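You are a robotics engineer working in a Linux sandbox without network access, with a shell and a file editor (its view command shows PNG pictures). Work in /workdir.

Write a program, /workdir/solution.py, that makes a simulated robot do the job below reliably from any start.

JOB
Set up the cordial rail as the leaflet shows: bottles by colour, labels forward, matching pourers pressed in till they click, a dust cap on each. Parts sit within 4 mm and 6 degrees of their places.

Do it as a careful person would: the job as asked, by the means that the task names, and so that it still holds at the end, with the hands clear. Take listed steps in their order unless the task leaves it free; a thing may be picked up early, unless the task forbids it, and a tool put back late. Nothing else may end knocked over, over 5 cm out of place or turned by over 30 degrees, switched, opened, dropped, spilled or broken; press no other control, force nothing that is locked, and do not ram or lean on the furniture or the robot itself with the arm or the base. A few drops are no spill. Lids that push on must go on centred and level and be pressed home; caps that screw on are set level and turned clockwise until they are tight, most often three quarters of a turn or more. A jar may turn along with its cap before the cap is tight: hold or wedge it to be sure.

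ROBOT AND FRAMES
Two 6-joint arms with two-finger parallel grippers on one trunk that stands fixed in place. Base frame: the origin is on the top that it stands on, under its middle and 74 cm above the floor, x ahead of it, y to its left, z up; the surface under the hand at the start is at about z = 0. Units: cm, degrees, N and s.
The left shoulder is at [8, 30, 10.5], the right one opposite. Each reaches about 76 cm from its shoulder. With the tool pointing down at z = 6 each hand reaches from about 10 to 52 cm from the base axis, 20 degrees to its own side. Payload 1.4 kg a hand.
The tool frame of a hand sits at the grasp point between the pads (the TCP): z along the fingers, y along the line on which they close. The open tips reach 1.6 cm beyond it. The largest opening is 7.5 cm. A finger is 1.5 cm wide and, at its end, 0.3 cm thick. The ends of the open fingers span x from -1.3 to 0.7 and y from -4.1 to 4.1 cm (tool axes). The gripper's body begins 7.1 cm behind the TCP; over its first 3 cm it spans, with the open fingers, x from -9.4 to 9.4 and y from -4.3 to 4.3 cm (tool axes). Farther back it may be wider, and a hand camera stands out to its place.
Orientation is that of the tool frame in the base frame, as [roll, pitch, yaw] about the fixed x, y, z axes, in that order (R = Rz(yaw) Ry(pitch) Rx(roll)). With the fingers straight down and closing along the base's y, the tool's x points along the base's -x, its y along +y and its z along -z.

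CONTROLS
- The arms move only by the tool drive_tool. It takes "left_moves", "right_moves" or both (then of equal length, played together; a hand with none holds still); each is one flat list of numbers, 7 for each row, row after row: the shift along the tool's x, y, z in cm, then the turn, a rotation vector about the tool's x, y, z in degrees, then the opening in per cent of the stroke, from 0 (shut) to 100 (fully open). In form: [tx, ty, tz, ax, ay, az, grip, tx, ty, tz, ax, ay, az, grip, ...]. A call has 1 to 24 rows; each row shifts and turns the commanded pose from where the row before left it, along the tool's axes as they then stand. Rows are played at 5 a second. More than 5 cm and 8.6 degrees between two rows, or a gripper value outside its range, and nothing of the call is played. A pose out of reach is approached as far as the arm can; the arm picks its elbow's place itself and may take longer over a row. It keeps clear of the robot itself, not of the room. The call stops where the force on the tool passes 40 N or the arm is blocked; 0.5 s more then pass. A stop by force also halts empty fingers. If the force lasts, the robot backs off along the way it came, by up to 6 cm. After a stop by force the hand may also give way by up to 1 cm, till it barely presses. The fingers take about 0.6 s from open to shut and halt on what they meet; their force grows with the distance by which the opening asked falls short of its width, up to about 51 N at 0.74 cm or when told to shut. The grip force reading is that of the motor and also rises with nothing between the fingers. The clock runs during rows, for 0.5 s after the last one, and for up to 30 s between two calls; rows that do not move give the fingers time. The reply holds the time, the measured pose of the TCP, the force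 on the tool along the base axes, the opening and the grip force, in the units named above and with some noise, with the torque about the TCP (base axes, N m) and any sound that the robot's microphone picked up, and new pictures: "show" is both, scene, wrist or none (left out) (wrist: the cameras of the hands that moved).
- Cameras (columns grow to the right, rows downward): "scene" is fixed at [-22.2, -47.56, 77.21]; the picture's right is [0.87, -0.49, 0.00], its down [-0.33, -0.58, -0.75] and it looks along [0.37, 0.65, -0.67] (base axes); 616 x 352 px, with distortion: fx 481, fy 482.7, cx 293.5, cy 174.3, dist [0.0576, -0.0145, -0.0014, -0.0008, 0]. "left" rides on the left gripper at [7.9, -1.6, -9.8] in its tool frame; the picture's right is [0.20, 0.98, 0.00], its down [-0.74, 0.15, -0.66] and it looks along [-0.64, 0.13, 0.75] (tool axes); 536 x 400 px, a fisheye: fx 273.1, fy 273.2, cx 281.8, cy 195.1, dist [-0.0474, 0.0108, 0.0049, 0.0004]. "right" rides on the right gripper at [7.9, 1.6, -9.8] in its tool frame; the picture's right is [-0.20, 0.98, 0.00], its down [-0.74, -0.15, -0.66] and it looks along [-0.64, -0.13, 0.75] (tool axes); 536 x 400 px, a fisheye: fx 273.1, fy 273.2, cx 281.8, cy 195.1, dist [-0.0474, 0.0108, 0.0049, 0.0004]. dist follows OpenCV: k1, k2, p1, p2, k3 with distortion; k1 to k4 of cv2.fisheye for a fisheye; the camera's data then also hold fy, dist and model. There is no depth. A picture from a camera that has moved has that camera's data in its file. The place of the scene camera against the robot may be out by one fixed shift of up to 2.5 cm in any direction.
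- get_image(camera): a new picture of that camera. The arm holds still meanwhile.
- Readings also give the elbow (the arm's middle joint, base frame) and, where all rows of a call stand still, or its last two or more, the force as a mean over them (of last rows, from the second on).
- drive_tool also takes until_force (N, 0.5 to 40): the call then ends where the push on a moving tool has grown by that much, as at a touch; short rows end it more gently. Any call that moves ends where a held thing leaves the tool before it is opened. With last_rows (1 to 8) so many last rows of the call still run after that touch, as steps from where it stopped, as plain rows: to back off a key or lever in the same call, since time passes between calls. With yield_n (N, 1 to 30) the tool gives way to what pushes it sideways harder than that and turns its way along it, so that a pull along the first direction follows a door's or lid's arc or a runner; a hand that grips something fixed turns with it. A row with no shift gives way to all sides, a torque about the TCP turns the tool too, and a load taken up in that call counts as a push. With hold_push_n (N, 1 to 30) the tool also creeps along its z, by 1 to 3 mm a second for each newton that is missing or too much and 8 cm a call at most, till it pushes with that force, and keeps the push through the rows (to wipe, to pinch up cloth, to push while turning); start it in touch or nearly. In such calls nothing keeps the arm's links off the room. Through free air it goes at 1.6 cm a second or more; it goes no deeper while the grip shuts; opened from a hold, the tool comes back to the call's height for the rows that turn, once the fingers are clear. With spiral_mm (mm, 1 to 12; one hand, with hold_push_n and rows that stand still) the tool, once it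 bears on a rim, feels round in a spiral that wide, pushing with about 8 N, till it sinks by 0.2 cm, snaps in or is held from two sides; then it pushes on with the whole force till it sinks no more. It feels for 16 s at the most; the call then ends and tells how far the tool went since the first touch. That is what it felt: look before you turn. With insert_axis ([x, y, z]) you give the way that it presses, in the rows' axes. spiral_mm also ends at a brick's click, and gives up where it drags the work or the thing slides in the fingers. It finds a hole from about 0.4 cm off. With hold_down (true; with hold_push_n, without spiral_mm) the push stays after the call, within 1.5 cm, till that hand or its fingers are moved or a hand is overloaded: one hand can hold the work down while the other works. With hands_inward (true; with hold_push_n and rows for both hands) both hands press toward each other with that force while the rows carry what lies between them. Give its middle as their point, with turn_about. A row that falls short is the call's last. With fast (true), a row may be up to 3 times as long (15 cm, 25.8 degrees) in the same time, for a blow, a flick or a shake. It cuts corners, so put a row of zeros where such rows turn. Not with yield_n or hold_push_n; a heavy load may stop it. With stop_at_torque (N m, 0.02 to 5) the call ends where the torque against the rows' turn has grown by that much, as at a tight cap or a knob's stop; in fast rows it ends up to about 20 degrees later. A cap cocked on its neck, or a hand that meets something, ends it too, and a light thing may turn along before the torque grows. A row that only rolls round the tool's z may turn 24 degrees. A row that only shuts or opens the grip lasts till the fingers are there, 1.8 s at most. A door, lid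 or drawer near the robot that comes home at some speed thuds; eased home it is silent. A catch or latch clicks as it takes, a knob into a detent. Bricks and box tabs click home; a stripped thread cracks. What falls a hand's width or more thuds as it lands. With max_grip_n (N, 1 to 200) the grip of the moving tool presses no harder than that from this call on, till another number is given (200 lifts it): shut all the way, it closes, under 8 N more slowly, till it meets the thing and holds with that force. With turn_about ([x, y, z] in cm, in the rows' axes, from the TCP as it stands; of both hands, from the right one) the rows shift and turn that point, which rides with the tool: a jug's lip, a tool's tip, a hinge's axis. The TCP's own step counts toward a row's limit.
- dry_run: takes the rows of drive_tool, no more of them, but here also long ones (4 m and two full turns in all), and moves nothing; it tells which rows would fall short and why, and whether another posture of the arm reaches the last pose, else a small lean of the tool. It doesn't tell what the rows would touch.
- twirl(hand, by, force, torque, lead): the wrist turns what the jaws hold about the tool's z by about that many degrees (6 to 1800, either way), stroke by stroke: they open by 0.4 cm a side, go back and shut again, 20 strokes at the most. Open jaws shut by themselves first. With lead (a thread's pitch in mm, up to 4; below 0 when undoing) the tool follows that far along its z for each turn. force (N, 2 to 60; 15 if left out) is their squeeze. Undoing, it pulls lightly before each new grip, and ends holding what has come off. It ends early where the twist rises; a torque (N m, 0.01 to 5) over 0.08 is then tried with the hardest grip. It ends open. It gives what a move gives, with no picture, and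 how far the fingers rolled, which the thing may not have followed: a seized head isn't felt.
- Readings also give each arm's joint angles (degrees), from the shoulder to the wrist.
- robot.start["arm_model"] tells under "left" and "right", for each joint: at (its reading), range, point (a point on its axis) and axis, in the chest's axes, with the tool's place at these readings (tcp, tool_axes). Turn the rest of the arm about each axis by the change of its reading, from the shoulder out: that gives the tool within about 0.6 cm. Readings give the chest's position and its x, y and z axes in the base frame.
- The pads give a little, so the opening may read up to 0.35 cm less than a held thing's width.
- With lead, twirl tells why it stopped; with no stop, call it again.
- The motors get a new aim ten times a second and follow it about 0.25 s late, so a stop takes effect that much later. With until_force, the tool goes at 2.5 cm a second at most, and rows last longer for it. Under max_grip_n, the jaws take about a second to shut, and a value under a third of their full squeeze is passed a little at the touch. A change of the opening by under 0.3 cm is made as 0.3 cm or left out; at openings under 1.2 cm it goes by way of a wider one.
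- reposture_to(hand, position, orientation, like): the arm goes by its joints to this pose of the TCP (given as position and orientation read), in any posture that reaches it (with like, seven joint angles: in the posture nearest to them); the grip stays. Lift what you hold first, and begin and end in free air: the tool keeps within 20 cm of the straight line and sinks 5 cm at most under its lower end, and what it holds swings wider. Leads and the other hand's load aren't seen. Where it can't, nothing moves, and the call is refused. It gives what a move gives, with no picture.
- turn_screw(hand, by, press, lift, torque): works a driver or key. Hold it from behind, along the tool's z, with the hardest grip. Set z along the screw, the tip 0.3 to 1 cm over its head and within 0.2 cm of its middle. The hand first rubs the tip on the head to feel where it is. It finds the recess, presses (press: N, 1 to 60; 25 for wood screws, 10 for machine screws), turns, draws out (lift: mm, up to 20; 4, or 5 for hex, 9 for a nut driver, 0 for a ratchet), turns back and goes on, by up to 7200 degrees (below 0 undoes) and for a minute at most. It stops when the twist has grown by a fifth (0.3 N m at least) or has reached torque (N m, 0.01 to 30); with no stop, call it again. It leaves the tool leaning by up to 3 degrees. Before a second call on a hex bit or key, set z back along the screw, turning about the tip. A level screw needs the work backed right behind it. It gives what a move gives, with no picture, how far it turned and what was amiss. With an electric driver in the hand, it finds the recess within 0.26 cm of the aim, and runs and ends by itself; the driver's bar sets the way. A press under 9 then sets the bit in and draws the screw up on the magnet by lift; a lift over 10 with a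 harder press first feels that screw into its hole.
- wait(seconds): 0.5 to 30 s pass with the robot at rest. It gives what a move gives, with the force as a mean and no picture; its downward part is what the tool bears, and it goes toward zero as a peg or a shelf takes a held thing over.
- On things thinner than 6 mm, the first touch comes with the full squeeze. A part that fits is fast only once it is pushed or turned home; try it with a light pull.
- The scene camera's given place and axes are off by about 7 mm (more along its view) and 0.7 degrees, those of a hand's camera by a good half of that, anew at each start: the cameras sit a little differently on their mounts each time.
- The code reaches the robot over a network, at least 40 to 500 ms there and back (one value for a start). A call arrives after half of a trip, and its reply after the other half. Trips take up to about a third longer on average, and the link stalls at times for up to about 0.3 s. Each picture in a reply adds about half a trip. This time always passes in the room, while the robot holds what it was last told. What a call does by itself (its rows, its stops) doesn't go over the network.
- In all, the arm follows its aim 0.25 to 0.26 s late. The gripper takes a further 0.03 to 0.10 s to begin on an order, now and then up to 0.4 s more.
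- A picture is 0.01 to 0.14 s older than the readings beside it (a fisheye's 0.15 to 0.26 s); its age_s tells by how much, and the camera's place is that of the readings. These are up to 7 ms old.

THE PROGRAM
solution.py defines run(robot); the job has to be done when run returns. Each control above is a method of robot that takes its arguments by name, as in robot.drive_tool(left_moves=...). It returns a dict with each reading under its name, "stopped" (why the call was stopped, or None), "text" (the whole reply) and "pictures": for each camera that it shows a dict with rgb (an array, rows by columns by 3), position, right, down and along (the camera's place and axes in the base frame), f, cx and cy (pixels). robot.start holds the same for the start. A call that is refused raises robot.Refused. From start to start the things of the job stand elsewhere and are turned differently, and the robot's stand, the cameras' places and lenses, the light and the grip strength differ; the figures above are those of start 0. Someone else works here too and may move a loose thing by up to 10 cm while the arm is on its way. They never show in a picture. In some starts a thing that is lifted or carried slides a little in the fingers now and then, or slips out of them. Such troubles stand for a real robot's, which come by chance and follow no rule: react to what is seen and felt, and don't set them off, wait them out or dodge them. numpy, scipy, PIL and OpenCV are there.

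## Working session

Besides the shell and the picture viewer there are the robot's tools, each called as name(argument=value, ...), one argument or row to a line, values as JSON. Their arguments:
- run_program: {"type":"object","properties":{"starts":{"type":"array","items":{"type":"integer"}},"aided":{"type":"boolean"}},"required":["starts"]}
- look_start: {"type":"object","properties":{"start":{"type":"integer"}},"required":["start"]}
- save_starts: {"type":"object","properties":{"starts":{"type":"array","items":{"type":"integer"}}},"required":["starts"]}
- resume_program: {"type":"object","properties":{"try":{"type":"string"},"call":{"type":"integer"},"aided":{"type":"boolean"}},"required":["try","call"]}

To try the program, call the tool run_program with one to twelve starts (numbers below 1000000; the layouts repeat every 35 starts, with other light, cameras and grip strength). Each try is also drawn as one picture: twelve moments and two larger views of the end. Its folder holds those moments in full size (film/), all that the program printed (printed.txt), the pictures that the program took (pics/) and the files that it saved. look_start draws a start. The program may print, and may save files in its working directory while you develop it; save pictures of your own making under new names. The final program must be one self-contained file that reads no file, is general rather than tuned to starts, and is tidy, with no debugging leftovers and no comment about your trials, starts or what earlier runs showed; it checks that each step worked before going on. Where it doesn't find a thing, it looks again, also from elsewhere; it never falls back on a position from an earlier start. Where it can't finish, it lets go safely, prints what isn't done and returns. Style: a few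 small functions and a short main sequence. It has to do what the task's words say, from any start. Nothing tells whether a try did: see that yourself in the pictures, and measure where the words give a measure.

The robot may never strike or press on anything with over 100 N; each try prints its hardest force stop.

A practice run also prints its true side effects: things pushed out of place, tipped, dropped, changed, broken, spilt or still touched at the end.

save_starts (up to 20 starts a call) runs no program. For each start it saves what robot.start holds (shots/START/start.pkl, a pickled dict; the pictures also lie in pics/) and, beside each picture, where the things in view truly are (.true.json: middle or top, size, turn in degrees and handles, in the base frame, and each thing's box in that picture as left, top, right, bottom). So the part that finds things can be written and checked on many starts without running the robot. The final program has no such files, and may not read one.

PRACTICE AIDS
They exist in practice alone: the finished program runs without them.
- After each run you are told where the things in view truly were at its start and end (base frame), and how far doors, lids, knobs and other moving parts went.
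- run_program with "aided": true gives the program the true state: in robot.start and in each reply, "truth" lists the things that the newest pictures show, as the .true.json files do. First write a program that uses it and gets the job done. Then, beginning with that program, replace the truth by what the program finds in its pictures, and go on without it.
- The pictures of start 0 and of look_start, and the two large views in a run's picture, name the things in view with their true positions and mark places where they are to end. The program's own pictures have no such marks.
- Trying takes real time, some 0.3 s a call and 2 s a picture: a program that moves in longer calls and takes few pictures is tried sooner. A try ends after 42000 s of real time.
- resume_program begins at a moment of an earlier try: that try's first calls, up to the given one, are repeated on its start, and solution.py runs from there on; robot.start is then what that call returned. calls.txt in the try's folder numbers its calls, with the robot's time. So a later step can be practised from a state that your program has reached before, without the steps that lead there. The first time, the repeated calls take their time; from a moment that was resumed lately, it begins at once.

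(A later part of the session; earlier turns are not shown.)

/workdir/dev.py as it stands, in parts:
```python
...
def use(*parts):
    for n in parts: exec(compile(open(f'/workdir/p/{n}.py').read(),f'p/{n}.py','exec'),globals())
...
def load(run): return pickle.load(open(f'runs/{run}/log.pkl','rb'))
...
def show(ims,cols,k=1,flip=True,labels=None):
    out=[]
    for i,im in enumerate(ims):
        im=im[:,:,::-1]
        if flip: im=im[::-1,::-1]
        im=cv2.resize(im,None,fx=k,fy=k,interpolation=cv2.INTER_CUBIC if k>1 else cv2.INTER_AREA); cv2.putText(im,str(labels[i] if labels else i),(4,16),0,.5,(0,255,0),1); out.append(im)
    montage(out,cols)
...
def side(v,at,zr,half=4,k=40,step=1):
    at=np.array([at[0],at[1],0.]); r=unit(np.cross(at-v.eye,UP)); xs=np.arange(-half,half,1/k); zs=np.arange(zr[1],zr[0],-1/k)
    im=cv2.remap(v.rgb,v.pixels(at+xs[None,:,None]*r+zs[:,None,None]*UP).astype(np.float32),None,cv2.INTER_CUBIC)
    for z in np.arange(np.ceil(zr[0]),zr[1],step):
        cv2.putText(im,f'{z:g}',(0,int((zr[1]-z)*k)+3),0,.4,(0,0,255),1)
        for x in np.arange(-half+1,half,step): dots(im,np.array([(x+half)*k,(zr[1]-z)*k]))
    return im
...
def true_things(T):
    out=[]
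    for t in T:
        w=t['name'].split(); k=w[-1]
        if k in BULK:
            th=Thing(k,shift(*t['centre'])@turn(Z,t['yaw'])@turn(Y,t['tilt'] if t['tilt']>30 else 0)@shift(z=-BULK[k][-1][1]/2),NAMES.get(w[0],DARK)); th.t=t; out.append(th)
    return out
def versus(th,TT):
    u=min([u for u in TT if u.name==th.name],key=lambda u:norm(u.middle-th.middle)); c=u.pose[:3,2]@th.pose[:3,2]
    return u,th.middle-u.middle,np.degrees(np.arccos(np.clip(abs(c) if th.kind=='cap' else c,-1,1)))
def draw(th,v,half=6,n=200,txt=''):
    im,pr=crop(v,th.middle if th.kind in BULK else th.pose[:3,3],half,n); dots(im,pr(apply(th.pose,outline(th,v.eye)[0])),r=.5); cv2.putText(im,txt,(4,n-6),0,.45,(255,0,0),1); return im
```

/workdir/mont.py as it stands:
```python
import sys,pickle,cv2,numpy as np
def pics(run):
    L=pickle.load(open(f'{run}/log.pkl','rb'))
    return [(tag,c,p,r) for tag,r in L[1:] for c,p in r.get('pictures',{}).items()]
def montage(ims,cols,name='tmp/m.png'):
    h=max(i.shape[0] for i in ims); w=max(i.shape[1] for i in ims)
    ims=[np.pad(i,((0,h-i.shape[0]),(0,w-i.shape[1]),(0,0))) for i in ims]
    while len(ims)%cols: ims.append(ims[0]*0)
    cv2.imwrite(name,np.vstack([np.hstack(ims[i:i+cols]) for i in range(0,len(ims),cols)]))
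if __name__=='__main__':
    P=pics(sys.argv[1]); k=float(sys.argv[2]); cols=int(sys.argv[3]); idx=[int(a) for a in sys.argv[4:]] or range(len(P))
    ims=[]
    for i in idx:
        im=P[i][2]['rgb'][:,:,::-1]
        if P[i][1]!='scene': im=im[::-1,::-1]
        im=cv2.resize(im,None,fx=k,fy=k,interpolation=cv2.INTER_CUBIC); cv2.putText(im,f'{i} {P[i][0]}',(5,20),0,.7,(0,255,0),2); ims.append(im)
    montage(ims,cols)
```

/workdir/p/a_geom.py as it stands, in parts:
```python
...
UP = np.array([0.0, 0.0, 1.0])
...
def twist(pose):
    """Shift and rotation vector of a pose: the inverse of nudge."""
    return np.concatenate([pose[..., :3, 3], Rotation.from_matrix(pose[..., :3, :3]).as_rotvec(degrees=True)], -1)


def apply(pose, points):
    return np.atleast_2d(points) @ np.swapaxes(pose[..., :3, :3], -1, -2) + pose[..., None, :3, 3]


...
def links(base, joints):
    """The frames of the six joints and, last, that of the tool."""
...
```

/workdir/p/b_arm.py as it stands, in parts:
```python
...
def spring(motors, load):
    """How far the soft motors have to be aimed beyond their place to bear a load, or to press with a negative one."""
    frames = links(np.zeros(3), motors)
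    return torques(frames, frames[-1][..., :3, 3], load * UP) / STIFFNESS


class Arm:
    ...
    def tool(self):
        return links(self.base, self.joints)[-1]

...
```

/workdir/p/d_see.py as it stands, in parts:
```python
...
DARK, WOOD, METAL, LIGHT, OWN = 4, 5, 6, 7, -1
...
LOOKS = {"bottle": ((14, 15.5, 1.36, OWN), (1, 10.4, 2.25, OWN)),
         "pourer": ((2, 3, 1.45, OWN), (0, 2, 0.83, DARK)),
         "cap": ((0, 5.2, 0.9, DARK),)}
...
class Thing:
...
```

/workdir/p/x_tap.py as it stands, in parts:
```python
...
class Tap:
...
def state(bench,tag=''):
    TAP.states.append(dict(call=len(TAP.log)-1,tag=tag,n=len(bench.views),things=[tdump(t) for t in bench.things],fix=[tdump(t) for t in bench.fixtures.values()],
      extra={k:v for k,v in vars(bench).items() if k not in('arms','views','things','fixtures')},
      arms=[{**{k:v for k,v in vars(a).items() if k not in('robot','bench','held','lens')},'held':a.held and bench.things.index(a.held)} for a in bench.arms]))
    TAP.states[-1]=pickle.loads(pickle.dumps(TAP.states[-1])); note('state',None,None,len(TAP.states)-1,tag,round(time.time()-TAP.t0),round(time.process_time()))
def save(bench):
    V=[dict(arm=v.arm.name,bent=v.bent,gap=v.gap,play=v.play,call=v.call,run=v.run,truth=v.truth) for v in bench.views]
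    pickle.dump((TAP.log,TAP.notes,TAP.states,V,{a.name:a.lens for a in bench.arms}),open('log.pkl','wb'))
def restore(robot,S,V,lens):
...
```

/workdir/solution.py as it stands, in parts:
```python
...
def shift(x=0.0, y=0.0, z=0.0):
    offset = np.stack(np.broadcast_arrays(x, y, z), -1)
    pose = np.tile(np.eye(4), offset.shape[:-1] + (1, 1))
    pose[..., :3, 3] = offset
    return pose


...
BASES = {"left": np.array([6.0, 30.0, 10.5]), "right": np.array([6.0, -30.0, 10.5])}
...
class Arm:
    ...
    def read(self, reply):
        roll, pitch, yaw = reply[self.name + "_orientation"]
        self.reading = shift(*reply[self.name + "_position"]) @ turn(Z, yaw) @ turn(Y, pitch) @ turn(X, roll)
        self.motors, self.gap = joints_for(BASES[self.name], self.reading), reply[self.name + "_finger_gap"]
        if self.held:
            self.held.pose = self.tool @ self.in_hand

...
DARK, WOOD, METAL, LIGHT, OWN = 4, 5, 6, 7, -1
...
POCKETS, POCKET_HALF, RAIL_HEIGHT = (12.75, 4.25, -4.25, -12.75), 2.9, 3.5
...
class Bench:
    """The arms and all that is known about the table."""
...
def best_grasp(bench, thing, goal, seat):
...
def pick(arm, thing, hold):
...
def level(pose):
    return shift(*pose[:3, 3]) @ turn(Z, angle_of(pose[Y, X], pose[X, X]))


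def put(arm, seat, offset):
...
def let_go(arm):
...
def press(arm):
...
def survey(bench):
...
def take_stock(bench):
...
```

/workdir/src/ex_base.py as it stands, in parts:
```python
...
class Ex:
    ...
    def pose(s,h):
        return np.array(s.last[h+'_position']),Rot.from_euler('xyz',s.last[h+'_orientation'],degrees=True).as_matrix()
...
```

run_program(
  starts=[2,4],
  aided=true,
)

```text
start 2: the program ran to its end; ended at 182 s after 75 calls; force stops 0; side effects: none; picture: runs/010_start2/film.png
truly, at the start (base frame, cm): cherry cordial bottle middle [47.6, 41.9, 8.3], turned 17.0 degrees; black dust cap middle [23.9, -22.4, 3.4], turned -92.0 degrees; lemon cordial bottle middle [22.6, 11.3, 8.3], turned -112.0 degrees; black dust cap middle [43.7, -36.0, 2.6], turned 9.0 degrees; mint cordial bottle middle [19.7, 35.7, 8.3], turned -81.0 degrees; black dust cap middle [20.3, -21.8, 3.4], turned -80.0 degrees; violet cordial bottle middle [34.2, 34.7, 8.3], turned 32.0 degrees; black dust cap middle [20.3, -35.1, 2.6], turned 85.0 degrees; red pourer middle [29.9, -22.6, 4.8], turned -92.0 degrees; yellow pourer middle [36.1, -16.6, 1.5], turned -135.0 degrees; green pourer middle [32.7, -33.6, 1.5], turned -12.0 degrees; purple pourer middle [42.1, -26.8, 1.5], turned -18.0 degrees; pourer holder middle [27.3, -25.5, 1.5], turned -92.0 degrees; leaflet middle [60.1, -1.5, 13.3], turned -84.0 degrees
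truly, at the end (base frame, cm): cherry cordial bottle middle [47.6, 41.9, 8.3], turned 17.0 degrees; black dust cap middle [23.9, -22.4, 3.4], turned -92.0 degrees; lemon cordial bottle middle [22.6, 11.3, 8.3], turned -112.0 degrees; black dust cap middle [43.7, -36.0, 2.6], turned 9.0 degrees; mint cordial bottle middle [19.7, 35.7, 8.3], turned -81.0 degrees; black dust cap middle [20.3, -21.8, 3.4], turned -80.0 degrees; violet cordial bottle middle [34.2, 34.7, 8.3], turned 32.0 degrees; black dust cap middle [20.3, -35.1, 2.6], turned 85.0 degrees; red pourer middle [29.9, -22.6, 4.8], turned -92.0 degrees; yellow pourer middle [36.1, -16.6, 1.5], turned -135.0 degrees; green pourer middle [32.7, -33.6, 1.5], turned -12.0 degrees; purple pourer middle [42.1, -26.8, 1.5], turned -18.0 degrees
/workdir/runs/010_start2 True
yellow bottle 5.6 left 30
Traceback (most recent call last):
  File "solution.py", line 1199, in run
    pick(arm,thing,hold); state(bench,'picked'); put(arm,seat,off); state(bench,'put')
    ~~~~^^^^^^^^^^^^^^^^
  File "solution.py", line 1058, in pick
    reach_for(arm, thing, hold)
    ~~~~~~~~~^^^^^^^^^^^^^^^^^^
  File "solution.py", line 1046, in reach_for
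    travel(arm, arm.solve(thing.pose @ hold @ BACK))
    ~~~~~~^^^^^^^^^^^^^^^^^^^^^^^^^^^^^^^^^^^^^^^^^^
  File "solution.py", line 935, in travel
    arm.follow(route(arm, joints), pace=2.5 if arm.held else 3.5)
               ~~~~~^^^^^^^^^^^^^
  File "solution.py", line 897, in route
    raise Setback(f"the {arm.name} arm finds no free way")
<run_path>.Setback: the left arm finds no free way

start 4: the program ran to its end; ended at 175 s after 75 calls; force stops 0; side effects: none; picture: runs/010_start4/film.png
truly, at the start (base frame, cm): cherry cordial bottle middle [39.7, 37.5, 8.3], turned 5.0 degrees; black dust cap middle [25.7, -29.7, 3.4], turned -90.0 degrees; lemon cordial bottle middle [10.8, 14.4, 8.3], turned 60.0 degrees; black dust cap middle [20.9, -44.9, 2.6], turned 157.0 degrees; mint cordial bottle middle [26.7, 43.2, 8.3], turned 85.0 degrees; black dust cap middle [20.3, -26.9, 3.4], turned -150.0 degrees; violet cordial bottle middle [39.2, 19.1, 8.3], turned 33.0 degrees; black dust cap middle [22.2, -37.9, 3.4], turned 27.0 degrees; red pourer middle [31.7, -29.8, 4.8], turned -90.0 degrees; yellow pourer middle [51.5, -36.6, 1.5], turned -6.0 degrees; green pourer middle [38.2, -46.5, 1.5], turned 103.0 degrees; purple pourer middle [41.8, -39.7, 1.5], turned -178.0 degrees; pourer holder middle [29.2, -32.8, 1.5], turned -90.0 degrees; leaflet middle [59.8, -7.9, 13.3], turned -98.0 degrees
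truly, at the end (base frame, cm): cherry cordial bottle middle [39.7, 37.5, 8.3], turned 5.0 degrees; black dust cap middle [25.7, -29.7, 3.4], turned -90.0 degrees; lemon cordial bottle middle [10.8, 14.4, 8.3], turned 60.0 degrees; black dust cap middle [20.9, -44.9, 2.6], turned 157.0 degrees; mint cordial bottle middle [26.7, 43.2, 8.3], turned 85.0 degrees; black dust cap middle [20.3, -26.9, 3.4], turned -150.0 degrees; violet cordial bottle middle [39.2, 19.1, 8.3], turned 33.0 degrees; black dust cap middle [22.2, -37.9, 3.4], turned 27.0 degrees; red pourer middle [31.7, -29.8, 4.8], turned -90.0 degrees; yellow pourer middle [51.5, -36.6, 1.5], turned -6.0 degrees; purple pourer middle [41.8, -39.7, 1.5], turned -178.0 degrees
/workdir/runs/010_start4 True
yellow bottle 7.7 right 50
Traceback (most recent call last):
  File "solution.py", line 1199, in run
    pick(arm,thing,hold); state(bench,'picked'); put(arm,seat,off); state(bench,'put')
    ~~~~^^^^^^^^^^^^^^^^
  File "solution.py", line 1058, in pick
    reach_for(arm, thing, hold)
    ~~~~~~~~~^^^^^^^^^^^^^^^^^^
  File "solution.py", line 1046, in reach_for
    travel(arm, arm.solve(thing.pose @ hold @ BACK))
    ~~~~~~^^^^^^^^^^^^^^^^^^^^^^^^^^^^^^^^^^^^^^^^^^
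  File "solution.py", line 935, in travel
    arm.follow(route(arm, joints), pace=2.5 if arm.held else 3.5)
               ~~~~~^^^^^^^^^^^^^
  File "solution.py", line 897, in route
    raise Setback(f"the {arm.name} arm finds no free way")
<run_path>.Setback: the right arm finds no free way
```

```bash
cd /workdir && cat >> p/x_tap.py <<'E'
import glob
def load5(run): return pickle.load(open(f'/workdir/runs/{run}/log.pkl','rb'))
def with_pics(run,log,V):
    F={}
    for cam in BASES:
        fs=sorted(glob.glob(f'/workdir/runs/{run}/pics/*_{cam}.png'),key=lambda f:int(os.path.basename(f).split('_')[0]))
        cs=[i for i,l in enumerate(log) if i and cam in l[2].get('pictures',{})]; F[cam]=dict(zip(cs[::-1],fs[::-1]))
    for d in V:
        d['run']=d['run'] or F[d['arm']][d['call']]; d['rgb']=cv2.imread(d['run'])[:,:,::-1].copy()
    return V
def resumed(robot,run,k):
    log,notes,S,V,lens=load5(run); return restore(robot,S[k],with_pics(run,log,V[:S[k]['n']]),lens)
E
cat > p/x_run.py <<'E'
def run(robot):
    robot=Tap(robot); bench=resumed(robot,*RESUME) if RESUME else Bench(robot)
    try:
        if not RESUME: survey(bench); take_stock(bench); state(bench,'stock')
        get=lambda k,c:[t for t in bench.things if t.kind==k and t.colour==c][0]
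        rail=bench.fixtures['rail']
        for thing,seat,off in [(get('bottle',c),rail,shift(0,POCKETS[p],.3)) for c,p in ((1,1),(3,0),(0,3))]+[(get('pourer',0),get('bottle',0),shift(z=14.5)),(get('cap',DARK),get('pourer',0),shift(z=3))]:
            cost,arm,hold,lean=best_grasp(bench,thing,level(seat.pose@off),seat); print(thing.name,round(cost,1),arm.name,lean)
            pick(arm,thing,hold); state(bench,'picked'); put(arm,seat,off); state(bench,'put')
            if thing.kind=='pourer': press(arm)
            let_go(arm); state(bench,'done')
    except Exception: print(traceback.format_exc()[-700:])
    finally: state(bench,'end'); save(bench)
E
cat > mk.sh <<'E'
#!/bin/bash
# mk.sh [run state] -> practice build
cd /workdir; cat p/[a-h]_*.py p/x_tap.py p/${X:-x_run}.py > solution.py
if [ -n "$1" ]; then echo "RESUME=('$1',$2)" >> solution.py; python3 -c "
import pickle;S=pickle.load(open('runs/$1/log.pkl','rb'))[2][$2];print('resume call',S['call'],S['tag'])"; else echo "RESUME=None" >> solution.py; fi
python3 -c "import ast;ast.parse(open('solution.py').read())"
E
./mk.sh 010_start2 0; tail -3 runs/010_start2/calls.txt | cut -c1-200; ls runs/010_start2/pics | tail -2
```

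```text
resume call 74 stock
73 152.8 s drive_tool
74 155.1 s drive_tool
75 182.1 s drive_tool
093_right.json
093_right.png
```

resume_program(
  try="010_start2",
  call=74,
  aided=true,
)

```text
start 2: the program ran to its end; ended at 496 s after 238 calls; force stops 0; side effects: pourer cherry is still touched; picture: runs/011_start2/film.png
truly, at the start (base frame, cm): cherry cordial bottle middle [47.6, 41.9, 8.3], turned 17.0 degrees; black dust cap middle [23.9, -22.4, 3.4], turned -92.0 degrees; lemon cordial bottle middle [22.6, 11.3, 8.3], turned -112.0 degrees; black dust cap middle [43.7, -36.0, 2.6], turned 9.0 degrees; mint cordial bottle middle [19.7, 35.7, 8.3], turned -81.0 degrees; black dust cap middle [20.3, -21.8, 3.4], turned -80.0 degrees; violet cordial bottle middle [34.2, 34.7, 8.3], turned 32.0 degrees; black dust cap middle [20.3, -35.1, 2.6], turned 85.0 degrees; red pourer middle [29.9, -22.6, 4.8], turned -92.0 degrees; yellow pourer middle [36.1, -16.6, 1.5], turned -135.0 degrees; green pourer middle [32.7, -33.6, 1.5], turned -12.0 degrees; purple pourer middle [42.1, -26.8, 1.5], turned -18.0 degrees; pourer holder middle [27.3, -25.5, 1.5], turned -92.0 degrees; leaflet middle [60.1, -1.5, 13.3], turned -84.0 degrees
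truly, at the end (base frame, cm): cherry cordial bottle middle [35.8, -7.4, 8.8], turned -52.0 degrees; black dust cap middle [23.9, -22.4, 3.4], turned -92.0 degrees; lemon cordial bottle middle [36.0, 9.1, 8.8], turned -129.0 degrees; black dust cap middle [43.7, -36.0, 2.6], turned 9.0 degrees; mint cordial bottle middle [19.7, 35.7, 8.3], turned -81.0 degrees; black dust cap middle [20.3, -21.8, 3.4], turned -80.0 degrees; violet cordial bottle middle [44.1, 17.2, 4.4], turned -156.0 degrees; black dust cap middle [20.3, -35.1, 2.6], turned 85.0 degrees; red pourer middle [36.2, -7.8, 19.7], turned -68.0 degrees; yellow pourer middle [36.1, -16.6, 1.5], turned -135.0 degrees; green pourer middle [32.7, -33.6, 1.5], turned -12.0 degrees; purple pourer middle [42.1, -26.8, 1.5], turned -18.0 degrees; pourer holder middle [27.3, -25.5, 1.5], turned -92.0 degrees; leaflet middle [61.7, -1.7, 13.3], turned -89.0 degrees
yellow bottle 0.7 right 50
purple bottle 1.0 left 40
red bottle 0.7 left 50
red pourer 1.7 left 50
", line 1212, in run
    if thing.kind=='pourer': press(arm)
                             ~~~~~^^^^^
  File "solution.py", line 1106, in press
    clicked = arm.bear(-force)
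  File "solution.py", line 332, in bear
    return self.play(np.linspace(self.aim, self.aim + spring(self.motors, change), int(abs(change) / 1.5) + 3)[1:])
           ~~~~~~~~~^^^^^^^^^^^^^^^^^^^^^^^^^^^^^^^^^^^^^^^^^^^^^^^^^^^^^^^^^^^^^^^^^^^^^^^^^^^^^^^^^^^^^^^^^^^^^^^
  File "solution.py", line 286, in play
    raise Setback(f"the {self.name} arm was stopped: {reply['stopped']}")
<run_path>.Setback: the left arm was stopped: stopped in row 4 (left hand): the arm was blocked; the commanded pose is now the measured one
```

View /workdir/runs/011_start2/film.png

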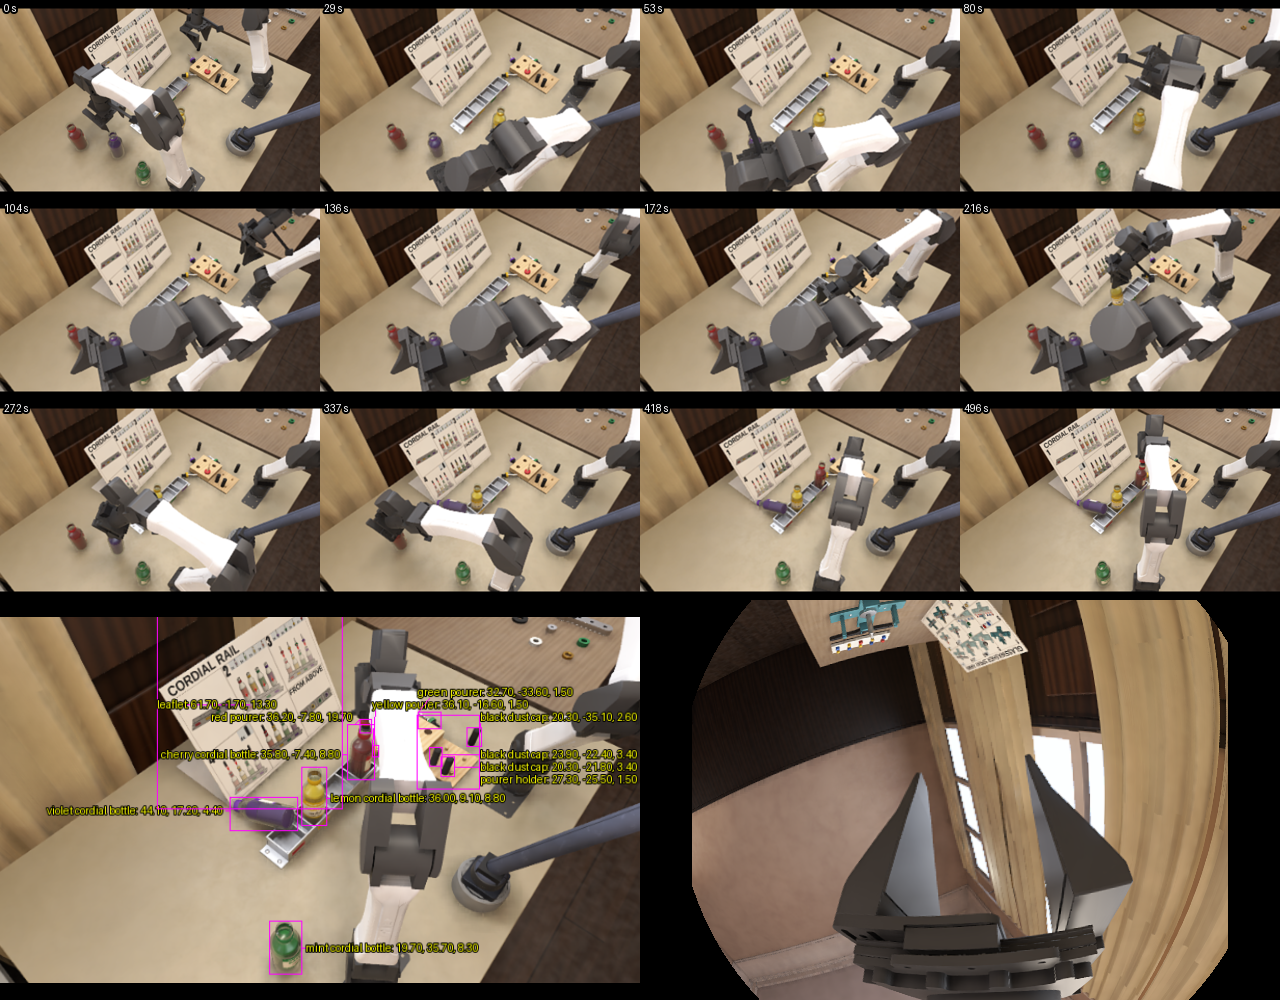

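```bash
cd /workdir && cat >> dev.py <<'E'
def ALL(): use(*[os.path.basename(f)[:-3] for f in sorted(glob.glob('/workdir/p/[b-h]_*.py'))],'x_tap')
def mkthing(d): t=Thing.__new__(Thing); vars(t).update(pickle.loads(pickle.dumps(d))); return t
def opened(run,k=-1):
    log,notes,S,V,lens=load5(run); R=type('R',(),{})(); R.start=log[0][2]; R.Refused=Exception
    return restore(Tap(R),S[k],with_pics(run,log,V if k==-1 else V[:S[k]['n']]),lens),log,notes
def fm(x): return f'{x:.2f}' if isinstance(x,float) else str(x)
def notes_of(run,lo=0,hi=9999,tags=None):
    B,log,notes=opened(run)
    for c,tag,d,vi,a in notes:
        if lo<=c<=hi and (not tags or tag in tags):
            s=f'{c} {tag} '+(mkthing(d).name if d else '')+(f' v{vi}' if vi is not None else '')+' '+' '.join(map(fm,a))
            if vi is not None and d and B.views[vi].truth:
                try: u,e,an=versus(mkthing(d),true_things(B.views[vi].truth)); s+=f" | true {u.t['centre']} t{u.t['tilt']} y{u.t['yaw']:.0f} err {e} tilt {np.degrees(np.arccos(min(1,d['pose'][2,2]))):.1f}"
                except ValueError: pass
            print(s)
    return B,log,notes
E
cat > n.py <<'E'
exec(open('/workdir/dev.py').read()); ALL()
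notes_of(sys.argv[1],*map(int,sys.argv[2:4]),tags=sys.argv[4:] or None)
E
OMP_NUM_THREADS=1 python3 n.py 011_start2 0 90; head -3 runs/011_start2/calls.txt; tail -1 runs/011_start2/calls.txt
```

```text
4 refit yellow bottle v30 0.645716 | true [22.6, 11.3, 8.3] t0 y-112 err [-0.13  0.26  0.15] tilt 0.8
7 refit yellow bottle v31 0.681039 | true [22.6, 11.3, 8.3] t0 y-112 err [-0.12  0.24  0.2 ] tilt 1.0
12 gripped yellow bottle 2.77
15 held yellow bottle v32 0.6013876 | true [22.5, 10.9, 12.2] t1 y-111 err [0.35 0.68 0.53] tilt 7.2
15 state  0 picked 18 2
17 held yellow bottle v33 0.64981854 | true [35.3, 8.6, 13.2] t6 y-124 err [0.22 0.36 0.13] tilt 0.2
26 held yellow bottle v34 0.6599077 | true [35.8, 8.7, 12.2] t6 y-124 err [0.15 0.45 0.31] tilt 0.3
37 down yellow bottle [ 0.02  0.18  0.04  0.38 -0.1   0.07] 3.60 [ 0.23  0.8   1.13  1.26 -0.41 -0.31]
41 down yellow bottle v35 [ 0.25  0.82  0.29  1.32 -0.44  0.18] 3.30 [ 0.27  0.87 -1.08  2.15 -0.47 -0.16] | true [36.2, 9.1, 11.7] t6 y-125 err [0.18 0.61 0.19] tilt 1.4
42 down yellow bottle [ 0.2   0.79  0.62  1.31 -0.45  0.08] 3.00 [ 0.19 -0.64  1.75  2.36 -0.61 -0.28]
43 down yellow bottle [ 0.17  0.76  0.9   1.62 -0.49  0.15] 2.70 [ 0.2  -0.18  2.32  3.1  -0.57 -0.25]
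44 down yellow bottle [ 0.11  0.78  1.08  1.85 -0.43  0.28] 2.40 [ 0.24  1.39  2.77  3.86 -0.35 -0.22]
45 down yellow bottle [ 0.45  1.46  1.22  2.77 -1.11  0.35] 2.10 [0.15 1.99 2.88 5.91 0.3  0.05]
46 down yellow bottle [ 0.6   2.06  1.43  3.72 -1.41  0.35] 1.80 [-0.09  2.1   2.79  4.8   0.26  0.04]
47 down yellow bottle [ 0.16  0.78 -0.79  0.73 -0.28  0.33] 1.50 [-0.33  0.93  1.01  4.27  0.49 -0.1 ]
48 down yellow bottle [ 0.27  0.76 -0.16  0.8  -0.39  0.16] 1.20 [-0.35 -1.18 -1.07  3.19  0.47 -0.12]
49 down yellow bottle [ 0.23  0.69  0.08  0.71 -0.35  0.16] 0.90 [-0.36 -1.75  1.58  2.47  0.46 -0.14]
50 down yellow bottle [ 0.17  0.6   0.25  1.01 -0.39  0.23] 0.60 [-0.4  -1.38  1.45  2.81  0.55 -0.12]
51 down yellow bottle [ 0.16  0.61  0.4   1.1  -0.44  0.13] 0.30 [-0.48  0.85  1.46  2.64  0.49 -0.22]
52 down yellow bottle [ 0.17  0.63  0.67  1.1  -0.44  0.13] 0.00 [-0.56  1.01  2.18  2.    0.48 -0.22]
54 down yellow bottle v36 [ 0.12  0.74  0.64  1.32 -0.38  0.15] [-0.58  1.02  1.87  2.31  0.59 -0.3 ] | true [36.3, 9.3, 8.9] t3 y-129 err [-0.07  0.38  0.05] tilt 1.4
54 state  1 put 74 2
56 refit yellow bottle v37 0.6887314 | true [36.0, 9.1, 8.8] t0 y-129 err [-0.23  0.39  0.04] tilt 1.9
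58 refit yellow bottle v38 0.6791253 | true [36.0, 9.1, 8.8] t0 y-129 err [0.16 0.54 0.02] tilt 2.8
58 state  2 done 79 2
64 refit purple bottle v39 0.5321214 | true [34.2, 34.7, 8.3] t0 y32 err [ 0.13 -0.1   0.05] tilt 1.0
68 refit purple bottle v40 0.535889 | true [34.2, 34.7, 8.3] t0 y32 err [ 0.15 -0.16 -0.01] tilt 1.2
72 gripped purple bottle 3.15
75 held purple bottle v41 0.44542935 | true [33.6, 34.5, 12.1] t2 y31 err [0.39 0.21 0.12] tilt 5.6
75 state  3 picked 101 3
79 held purple bottle v42 0.40520048 | true [35.3, 18.1, 12.9] t3 y-18 err [ 0.42 -0.26  0.09] tilt 0.9
88 held purple bottle v43 0.41393608 | true [35.5, 18.0, 12.2] t3 y-18 err [ 0.4 -0.2 -0. ] tilt 1.1
1 3.9 s drive_tool
2 4.8 s reposture_to
3 10.3 s drive_tool
312 495.8 s drive_tool
```

```bash
cd /workdir && OMP_NUM_THREADS=1 python3 n.py 011_start2 170 300 | cut -c1-190; cat > tmp/a.py <<'E'
exec(open('/workdir/dev.py').read()); ALL()
B,log,notes=opened('011_start2')
for i in (31,32,33,34,40,41,42): v=B.views[i]; print(i,v.tool[:3,3],np.degrees(np.arccos(-v.tool[2,2])))
M=[draw(mkthing(d),B.views[vi],9 if d['kind']=='bottle' else 4,330,f'{vi} {tag}') for c,tag,d,vi,a in notes if vi in(31,32,34,40,41,43,47,49,55,56,58,60) ]
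show(M,5,1,False)
E
OMP_NUM_THREADS=1 python3 tmp/a.py
```

```text
171 down red bottle v54 [ 0.79  0.21  0.7   0.71 -1.45 -0.19] [-0.16 -0.16  1.55  0.14 -1.21  0.82] | true [36.0, -7.9, 8.8] t2 y-50 err [ 0.33 -0.43  0.21] tilt 1.6
171 state  7 put 230 8
173 refit red bottle v55 0.5988406 | true [36.1, -7.5, 8.8] t0 y-50 err [ 0.28 -0.43  0.08] tilt 2.5
175 refit red bottle v56 0.6361748 | true [36.1, -7.5, 8.8] t0 y-50 err [ 0.25 -0.43  0.12] tilt 3.2
175 state  8 done 235 8
178 refit red pourer v57 0.5084746 | true [29.9, -22.6, 4.8] t0 y-92 err [ 0.08 -0.65  0.34] tilt 0.2
181 refit red pourer v58 0.50448656 | true [29.9, -22.6, 4.8] t0 y-92 err [-0.09 -0.64  0.4 ] tilt 0.5
193 gripped red pourer 0.84
196 held red pourer v59 0.6110869 | true [29.9, -22.5, 7.9] t2 y-93 err [-0.13 -0.36  0.6 ] tilt 1.3
196 state  9 picked 259 9
198 held red pourer v60 0.603147 | true [35.8, -7.4, 22.4] t3 y-68 err [ 0.25 -0.16  0.27] tilt 0.8
198 refit red bottle v60 0.38607588 | true [36.1, -7.5, 8.8] t0 y-50 err [ 0.11 -0.4   0.15] tilt 3.6
205 held red pourer v61 0.5952554 | true [35.9, -7.4, 21.8] t3 y-68 err [ 0.16 -0.14  0.22] tilt 0.4
205 refit red bottle v61 0.4191018 | true [36.1, -7.5, 8.8] t0 y-50 err [ 0.   -0.51  0.16] tilt 3.9
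216 down red pourer [ 0.03 -0.17  0.35 -0.63 -0.31 -0.29] 2.40 [ 0.44 -1.11 -0.98 -0.73  0.46  0.29]
218 down red pourer v62 [-0.02  0.03 -0.01  0.05 -0.16 -0.32] 2.10 [ 0.46 -1.07  0.73 -0.67  0.48  0.25] | true [35.8, -7.5, 20.8] t3 y-69 err [ 0.16 -0.1   0.29] tilt 0.2
219 down red pourer [-0.02 -0.01  0.28 -0.33 -0.29 -0.42] 1.80 [ 0.47 -0.74  0.84 -0.56  0.41  0.16]
220 down red pourer [ 0.02 -0.22  0.5  -0.72 -0.02  0.01] 1.50 [ 0.45  0.83  1.57 -0.66  0.47 -0.35]
221 down red pourer [ 0.13 -0.42 -0.11 -0.92 -0.02  0.13] 1.20 [ 0.38  0.88  0.8   1.02  0.46 -0.27]
222 down red pourer [ 0.18 -0.37  0.24 -0.92 -0.02  0.15] 0.90 [-0.13 -0.86  0.97  1.89  0.42 -0.32]
223 down red pourer [ 0.12 -0.32  0.49 -0.92 -0.02  0.15] 0.60 [-0.39 -0.87  1.56  1.77  0.46 -0.27]
224 down red pourer [ 0.12 -0.58  0.69 -2.01 -0.24  0.1 ] 0.30 [-0.45 -0.36  1.27  1.16  0.42 -0.21]
225 down red pourer [ 0.13 -0.68  0.92 -2.08 -0.34 -0.02] 0.00 [-0.48  1.11  1.69  2.51  0.4  -0.32]
227 down red pourer v63 [ 0.14 -0.71  0.91 -2.17 -0.37 -0.02] [-0.48  1.14  1.57  2.7   0.4  -0.33] | true [36.3, -7.9, 19.7] t11 y-68 err [ 0.04 -0.18  0.21] tilt 2.2
227 state  10 put 293 10
228 press red pourer 3 False [ 0.04 -0.03  0.04] [-0.08  0.02  0.13]
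229 press red pourer 6 False [0.03 0.02 0.08] [-0.17 -0.07  0.27]
231 press red pourer v64 9 False [ 0.11 -0.04  0.19] [-0.31 -0.45  0.32] | true [36.2, -7.9, 19.7] t11 y-68 err [ 0.25 -0.21  0.4 ] tilt 2.6
232 press red pourer 12 False [ 0.08 -0.04  0.19] [-0.44 -0.37  0.31]
233 press red pourer 15 False [0.1  0.02 0.31] [-0.61 -0.64  0.44]
235 press red pourer v65 18 False [0.17 0.01 0.17] [-0.68 -0.39  0.58] | true [36.2, -7.9, 19.7] t11 y-68 err [ 0.33 -0.16  0.38] tilt 2.6
236 press red pourer 21 False [0.13 0.14 0.13] [-0.83 -0.21  0.66]
237 press red pourer 24 False [0.15 0.19 0.04] [-1.02 -0.08  0.6 ]
238 state  11 end 309 10
31 [22.07 10.27 15.72] 50.07234215167519
32 [22.46 11.   19.51] 49.22401728821579
33 [35.84  9.18 20.08] 42.01951556579065
34 [36.31  9.42 19.23] 41.71376203408205
40 [33.39 34.01 15.89] 40.897675130194386
41 [33.39 34.43 19.07] 38.98255555914309
42 [35.62 17.84 19.94] 32.372722347202085
```

View /workdir/tmp/m.png

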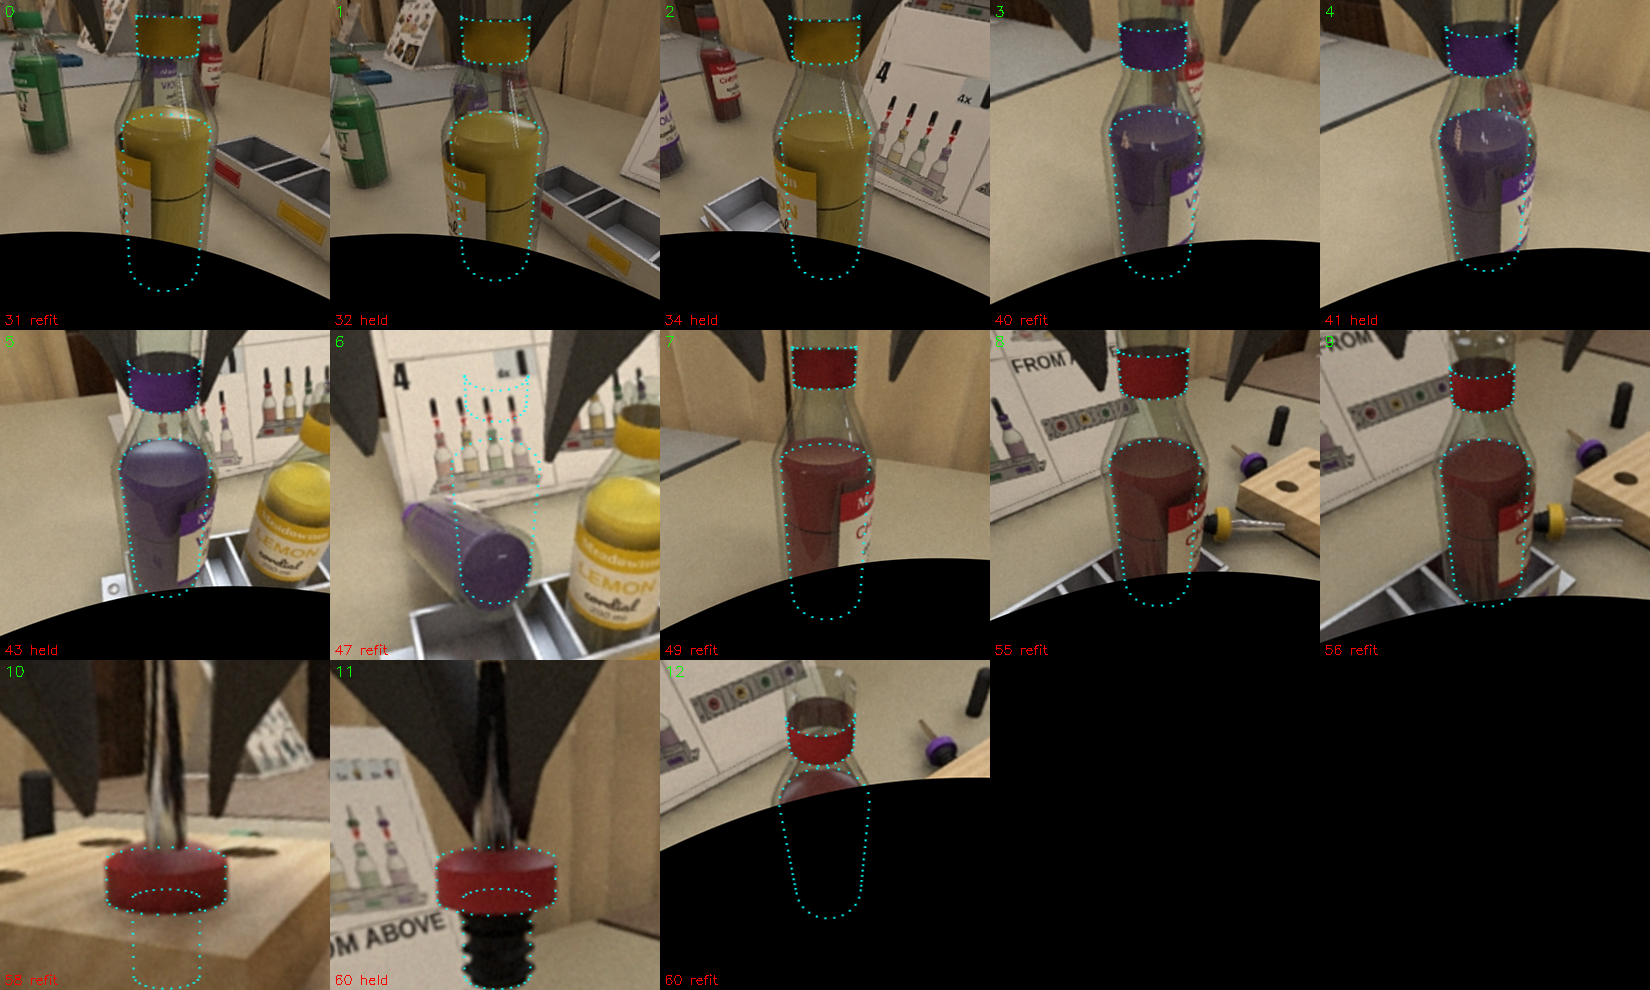

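```bash
cd /workdir && cat > tmp/a.py <<'E'
exec(open('/workdir/dev.py').read()); ALL()
B,log,notes=opened('011_start2')
print([(c,a) for c,tag,d,vi,a in notes if tag=='gripped'])
LOOKS['bottle']=((14,15.5,1.36,OWN),(1,9.7,2.25,OWN))
M=[]
for c,tag,d,vi,a in notes:
    if vi in (30,31,48,49,39):
        t=mkthing(d); v=B.views[vi]; b=apply(t.pose,(0,0,14.7))[0]; v.eye=v.eye-(b[2]-14.7)*UP; M.append(side(v,b,(3,18),3.2,56))
show(M,5,1,False)
print(log[-1][2]['text'][:200]); a=B.arms[0]; s=spring(a.motors,-26); print(s,twist(inv(a.reading)@links(BASES['left'],a.motors+s)[-1]), log[-2][2]['left_force'])
E
OMP_NUM_THREADS=1 python3 tmp/a.py
```

```text
[(12, (2.77,)), (72, (3.15,)), (128, (2.77,)), (193, (0.84,))]
time: 495.8
left_position: [36.95, -6.9, 19.27]
left_orientation: [178.8, 46.4, 132.6]
left_force: [-0.3, 0.7, 1.2]
left_ft_torque: [-0.24, -0.09, 0.02]
left_finger_gap: 0.91
left_grasp_force: 35.7
le
[ 0.    8.59  7.32 21.29  0.96 -0.09] [17.11  0.43  0.78 -0.77 37.15  2.12] [-0.5, 1.9, 24.0]
```

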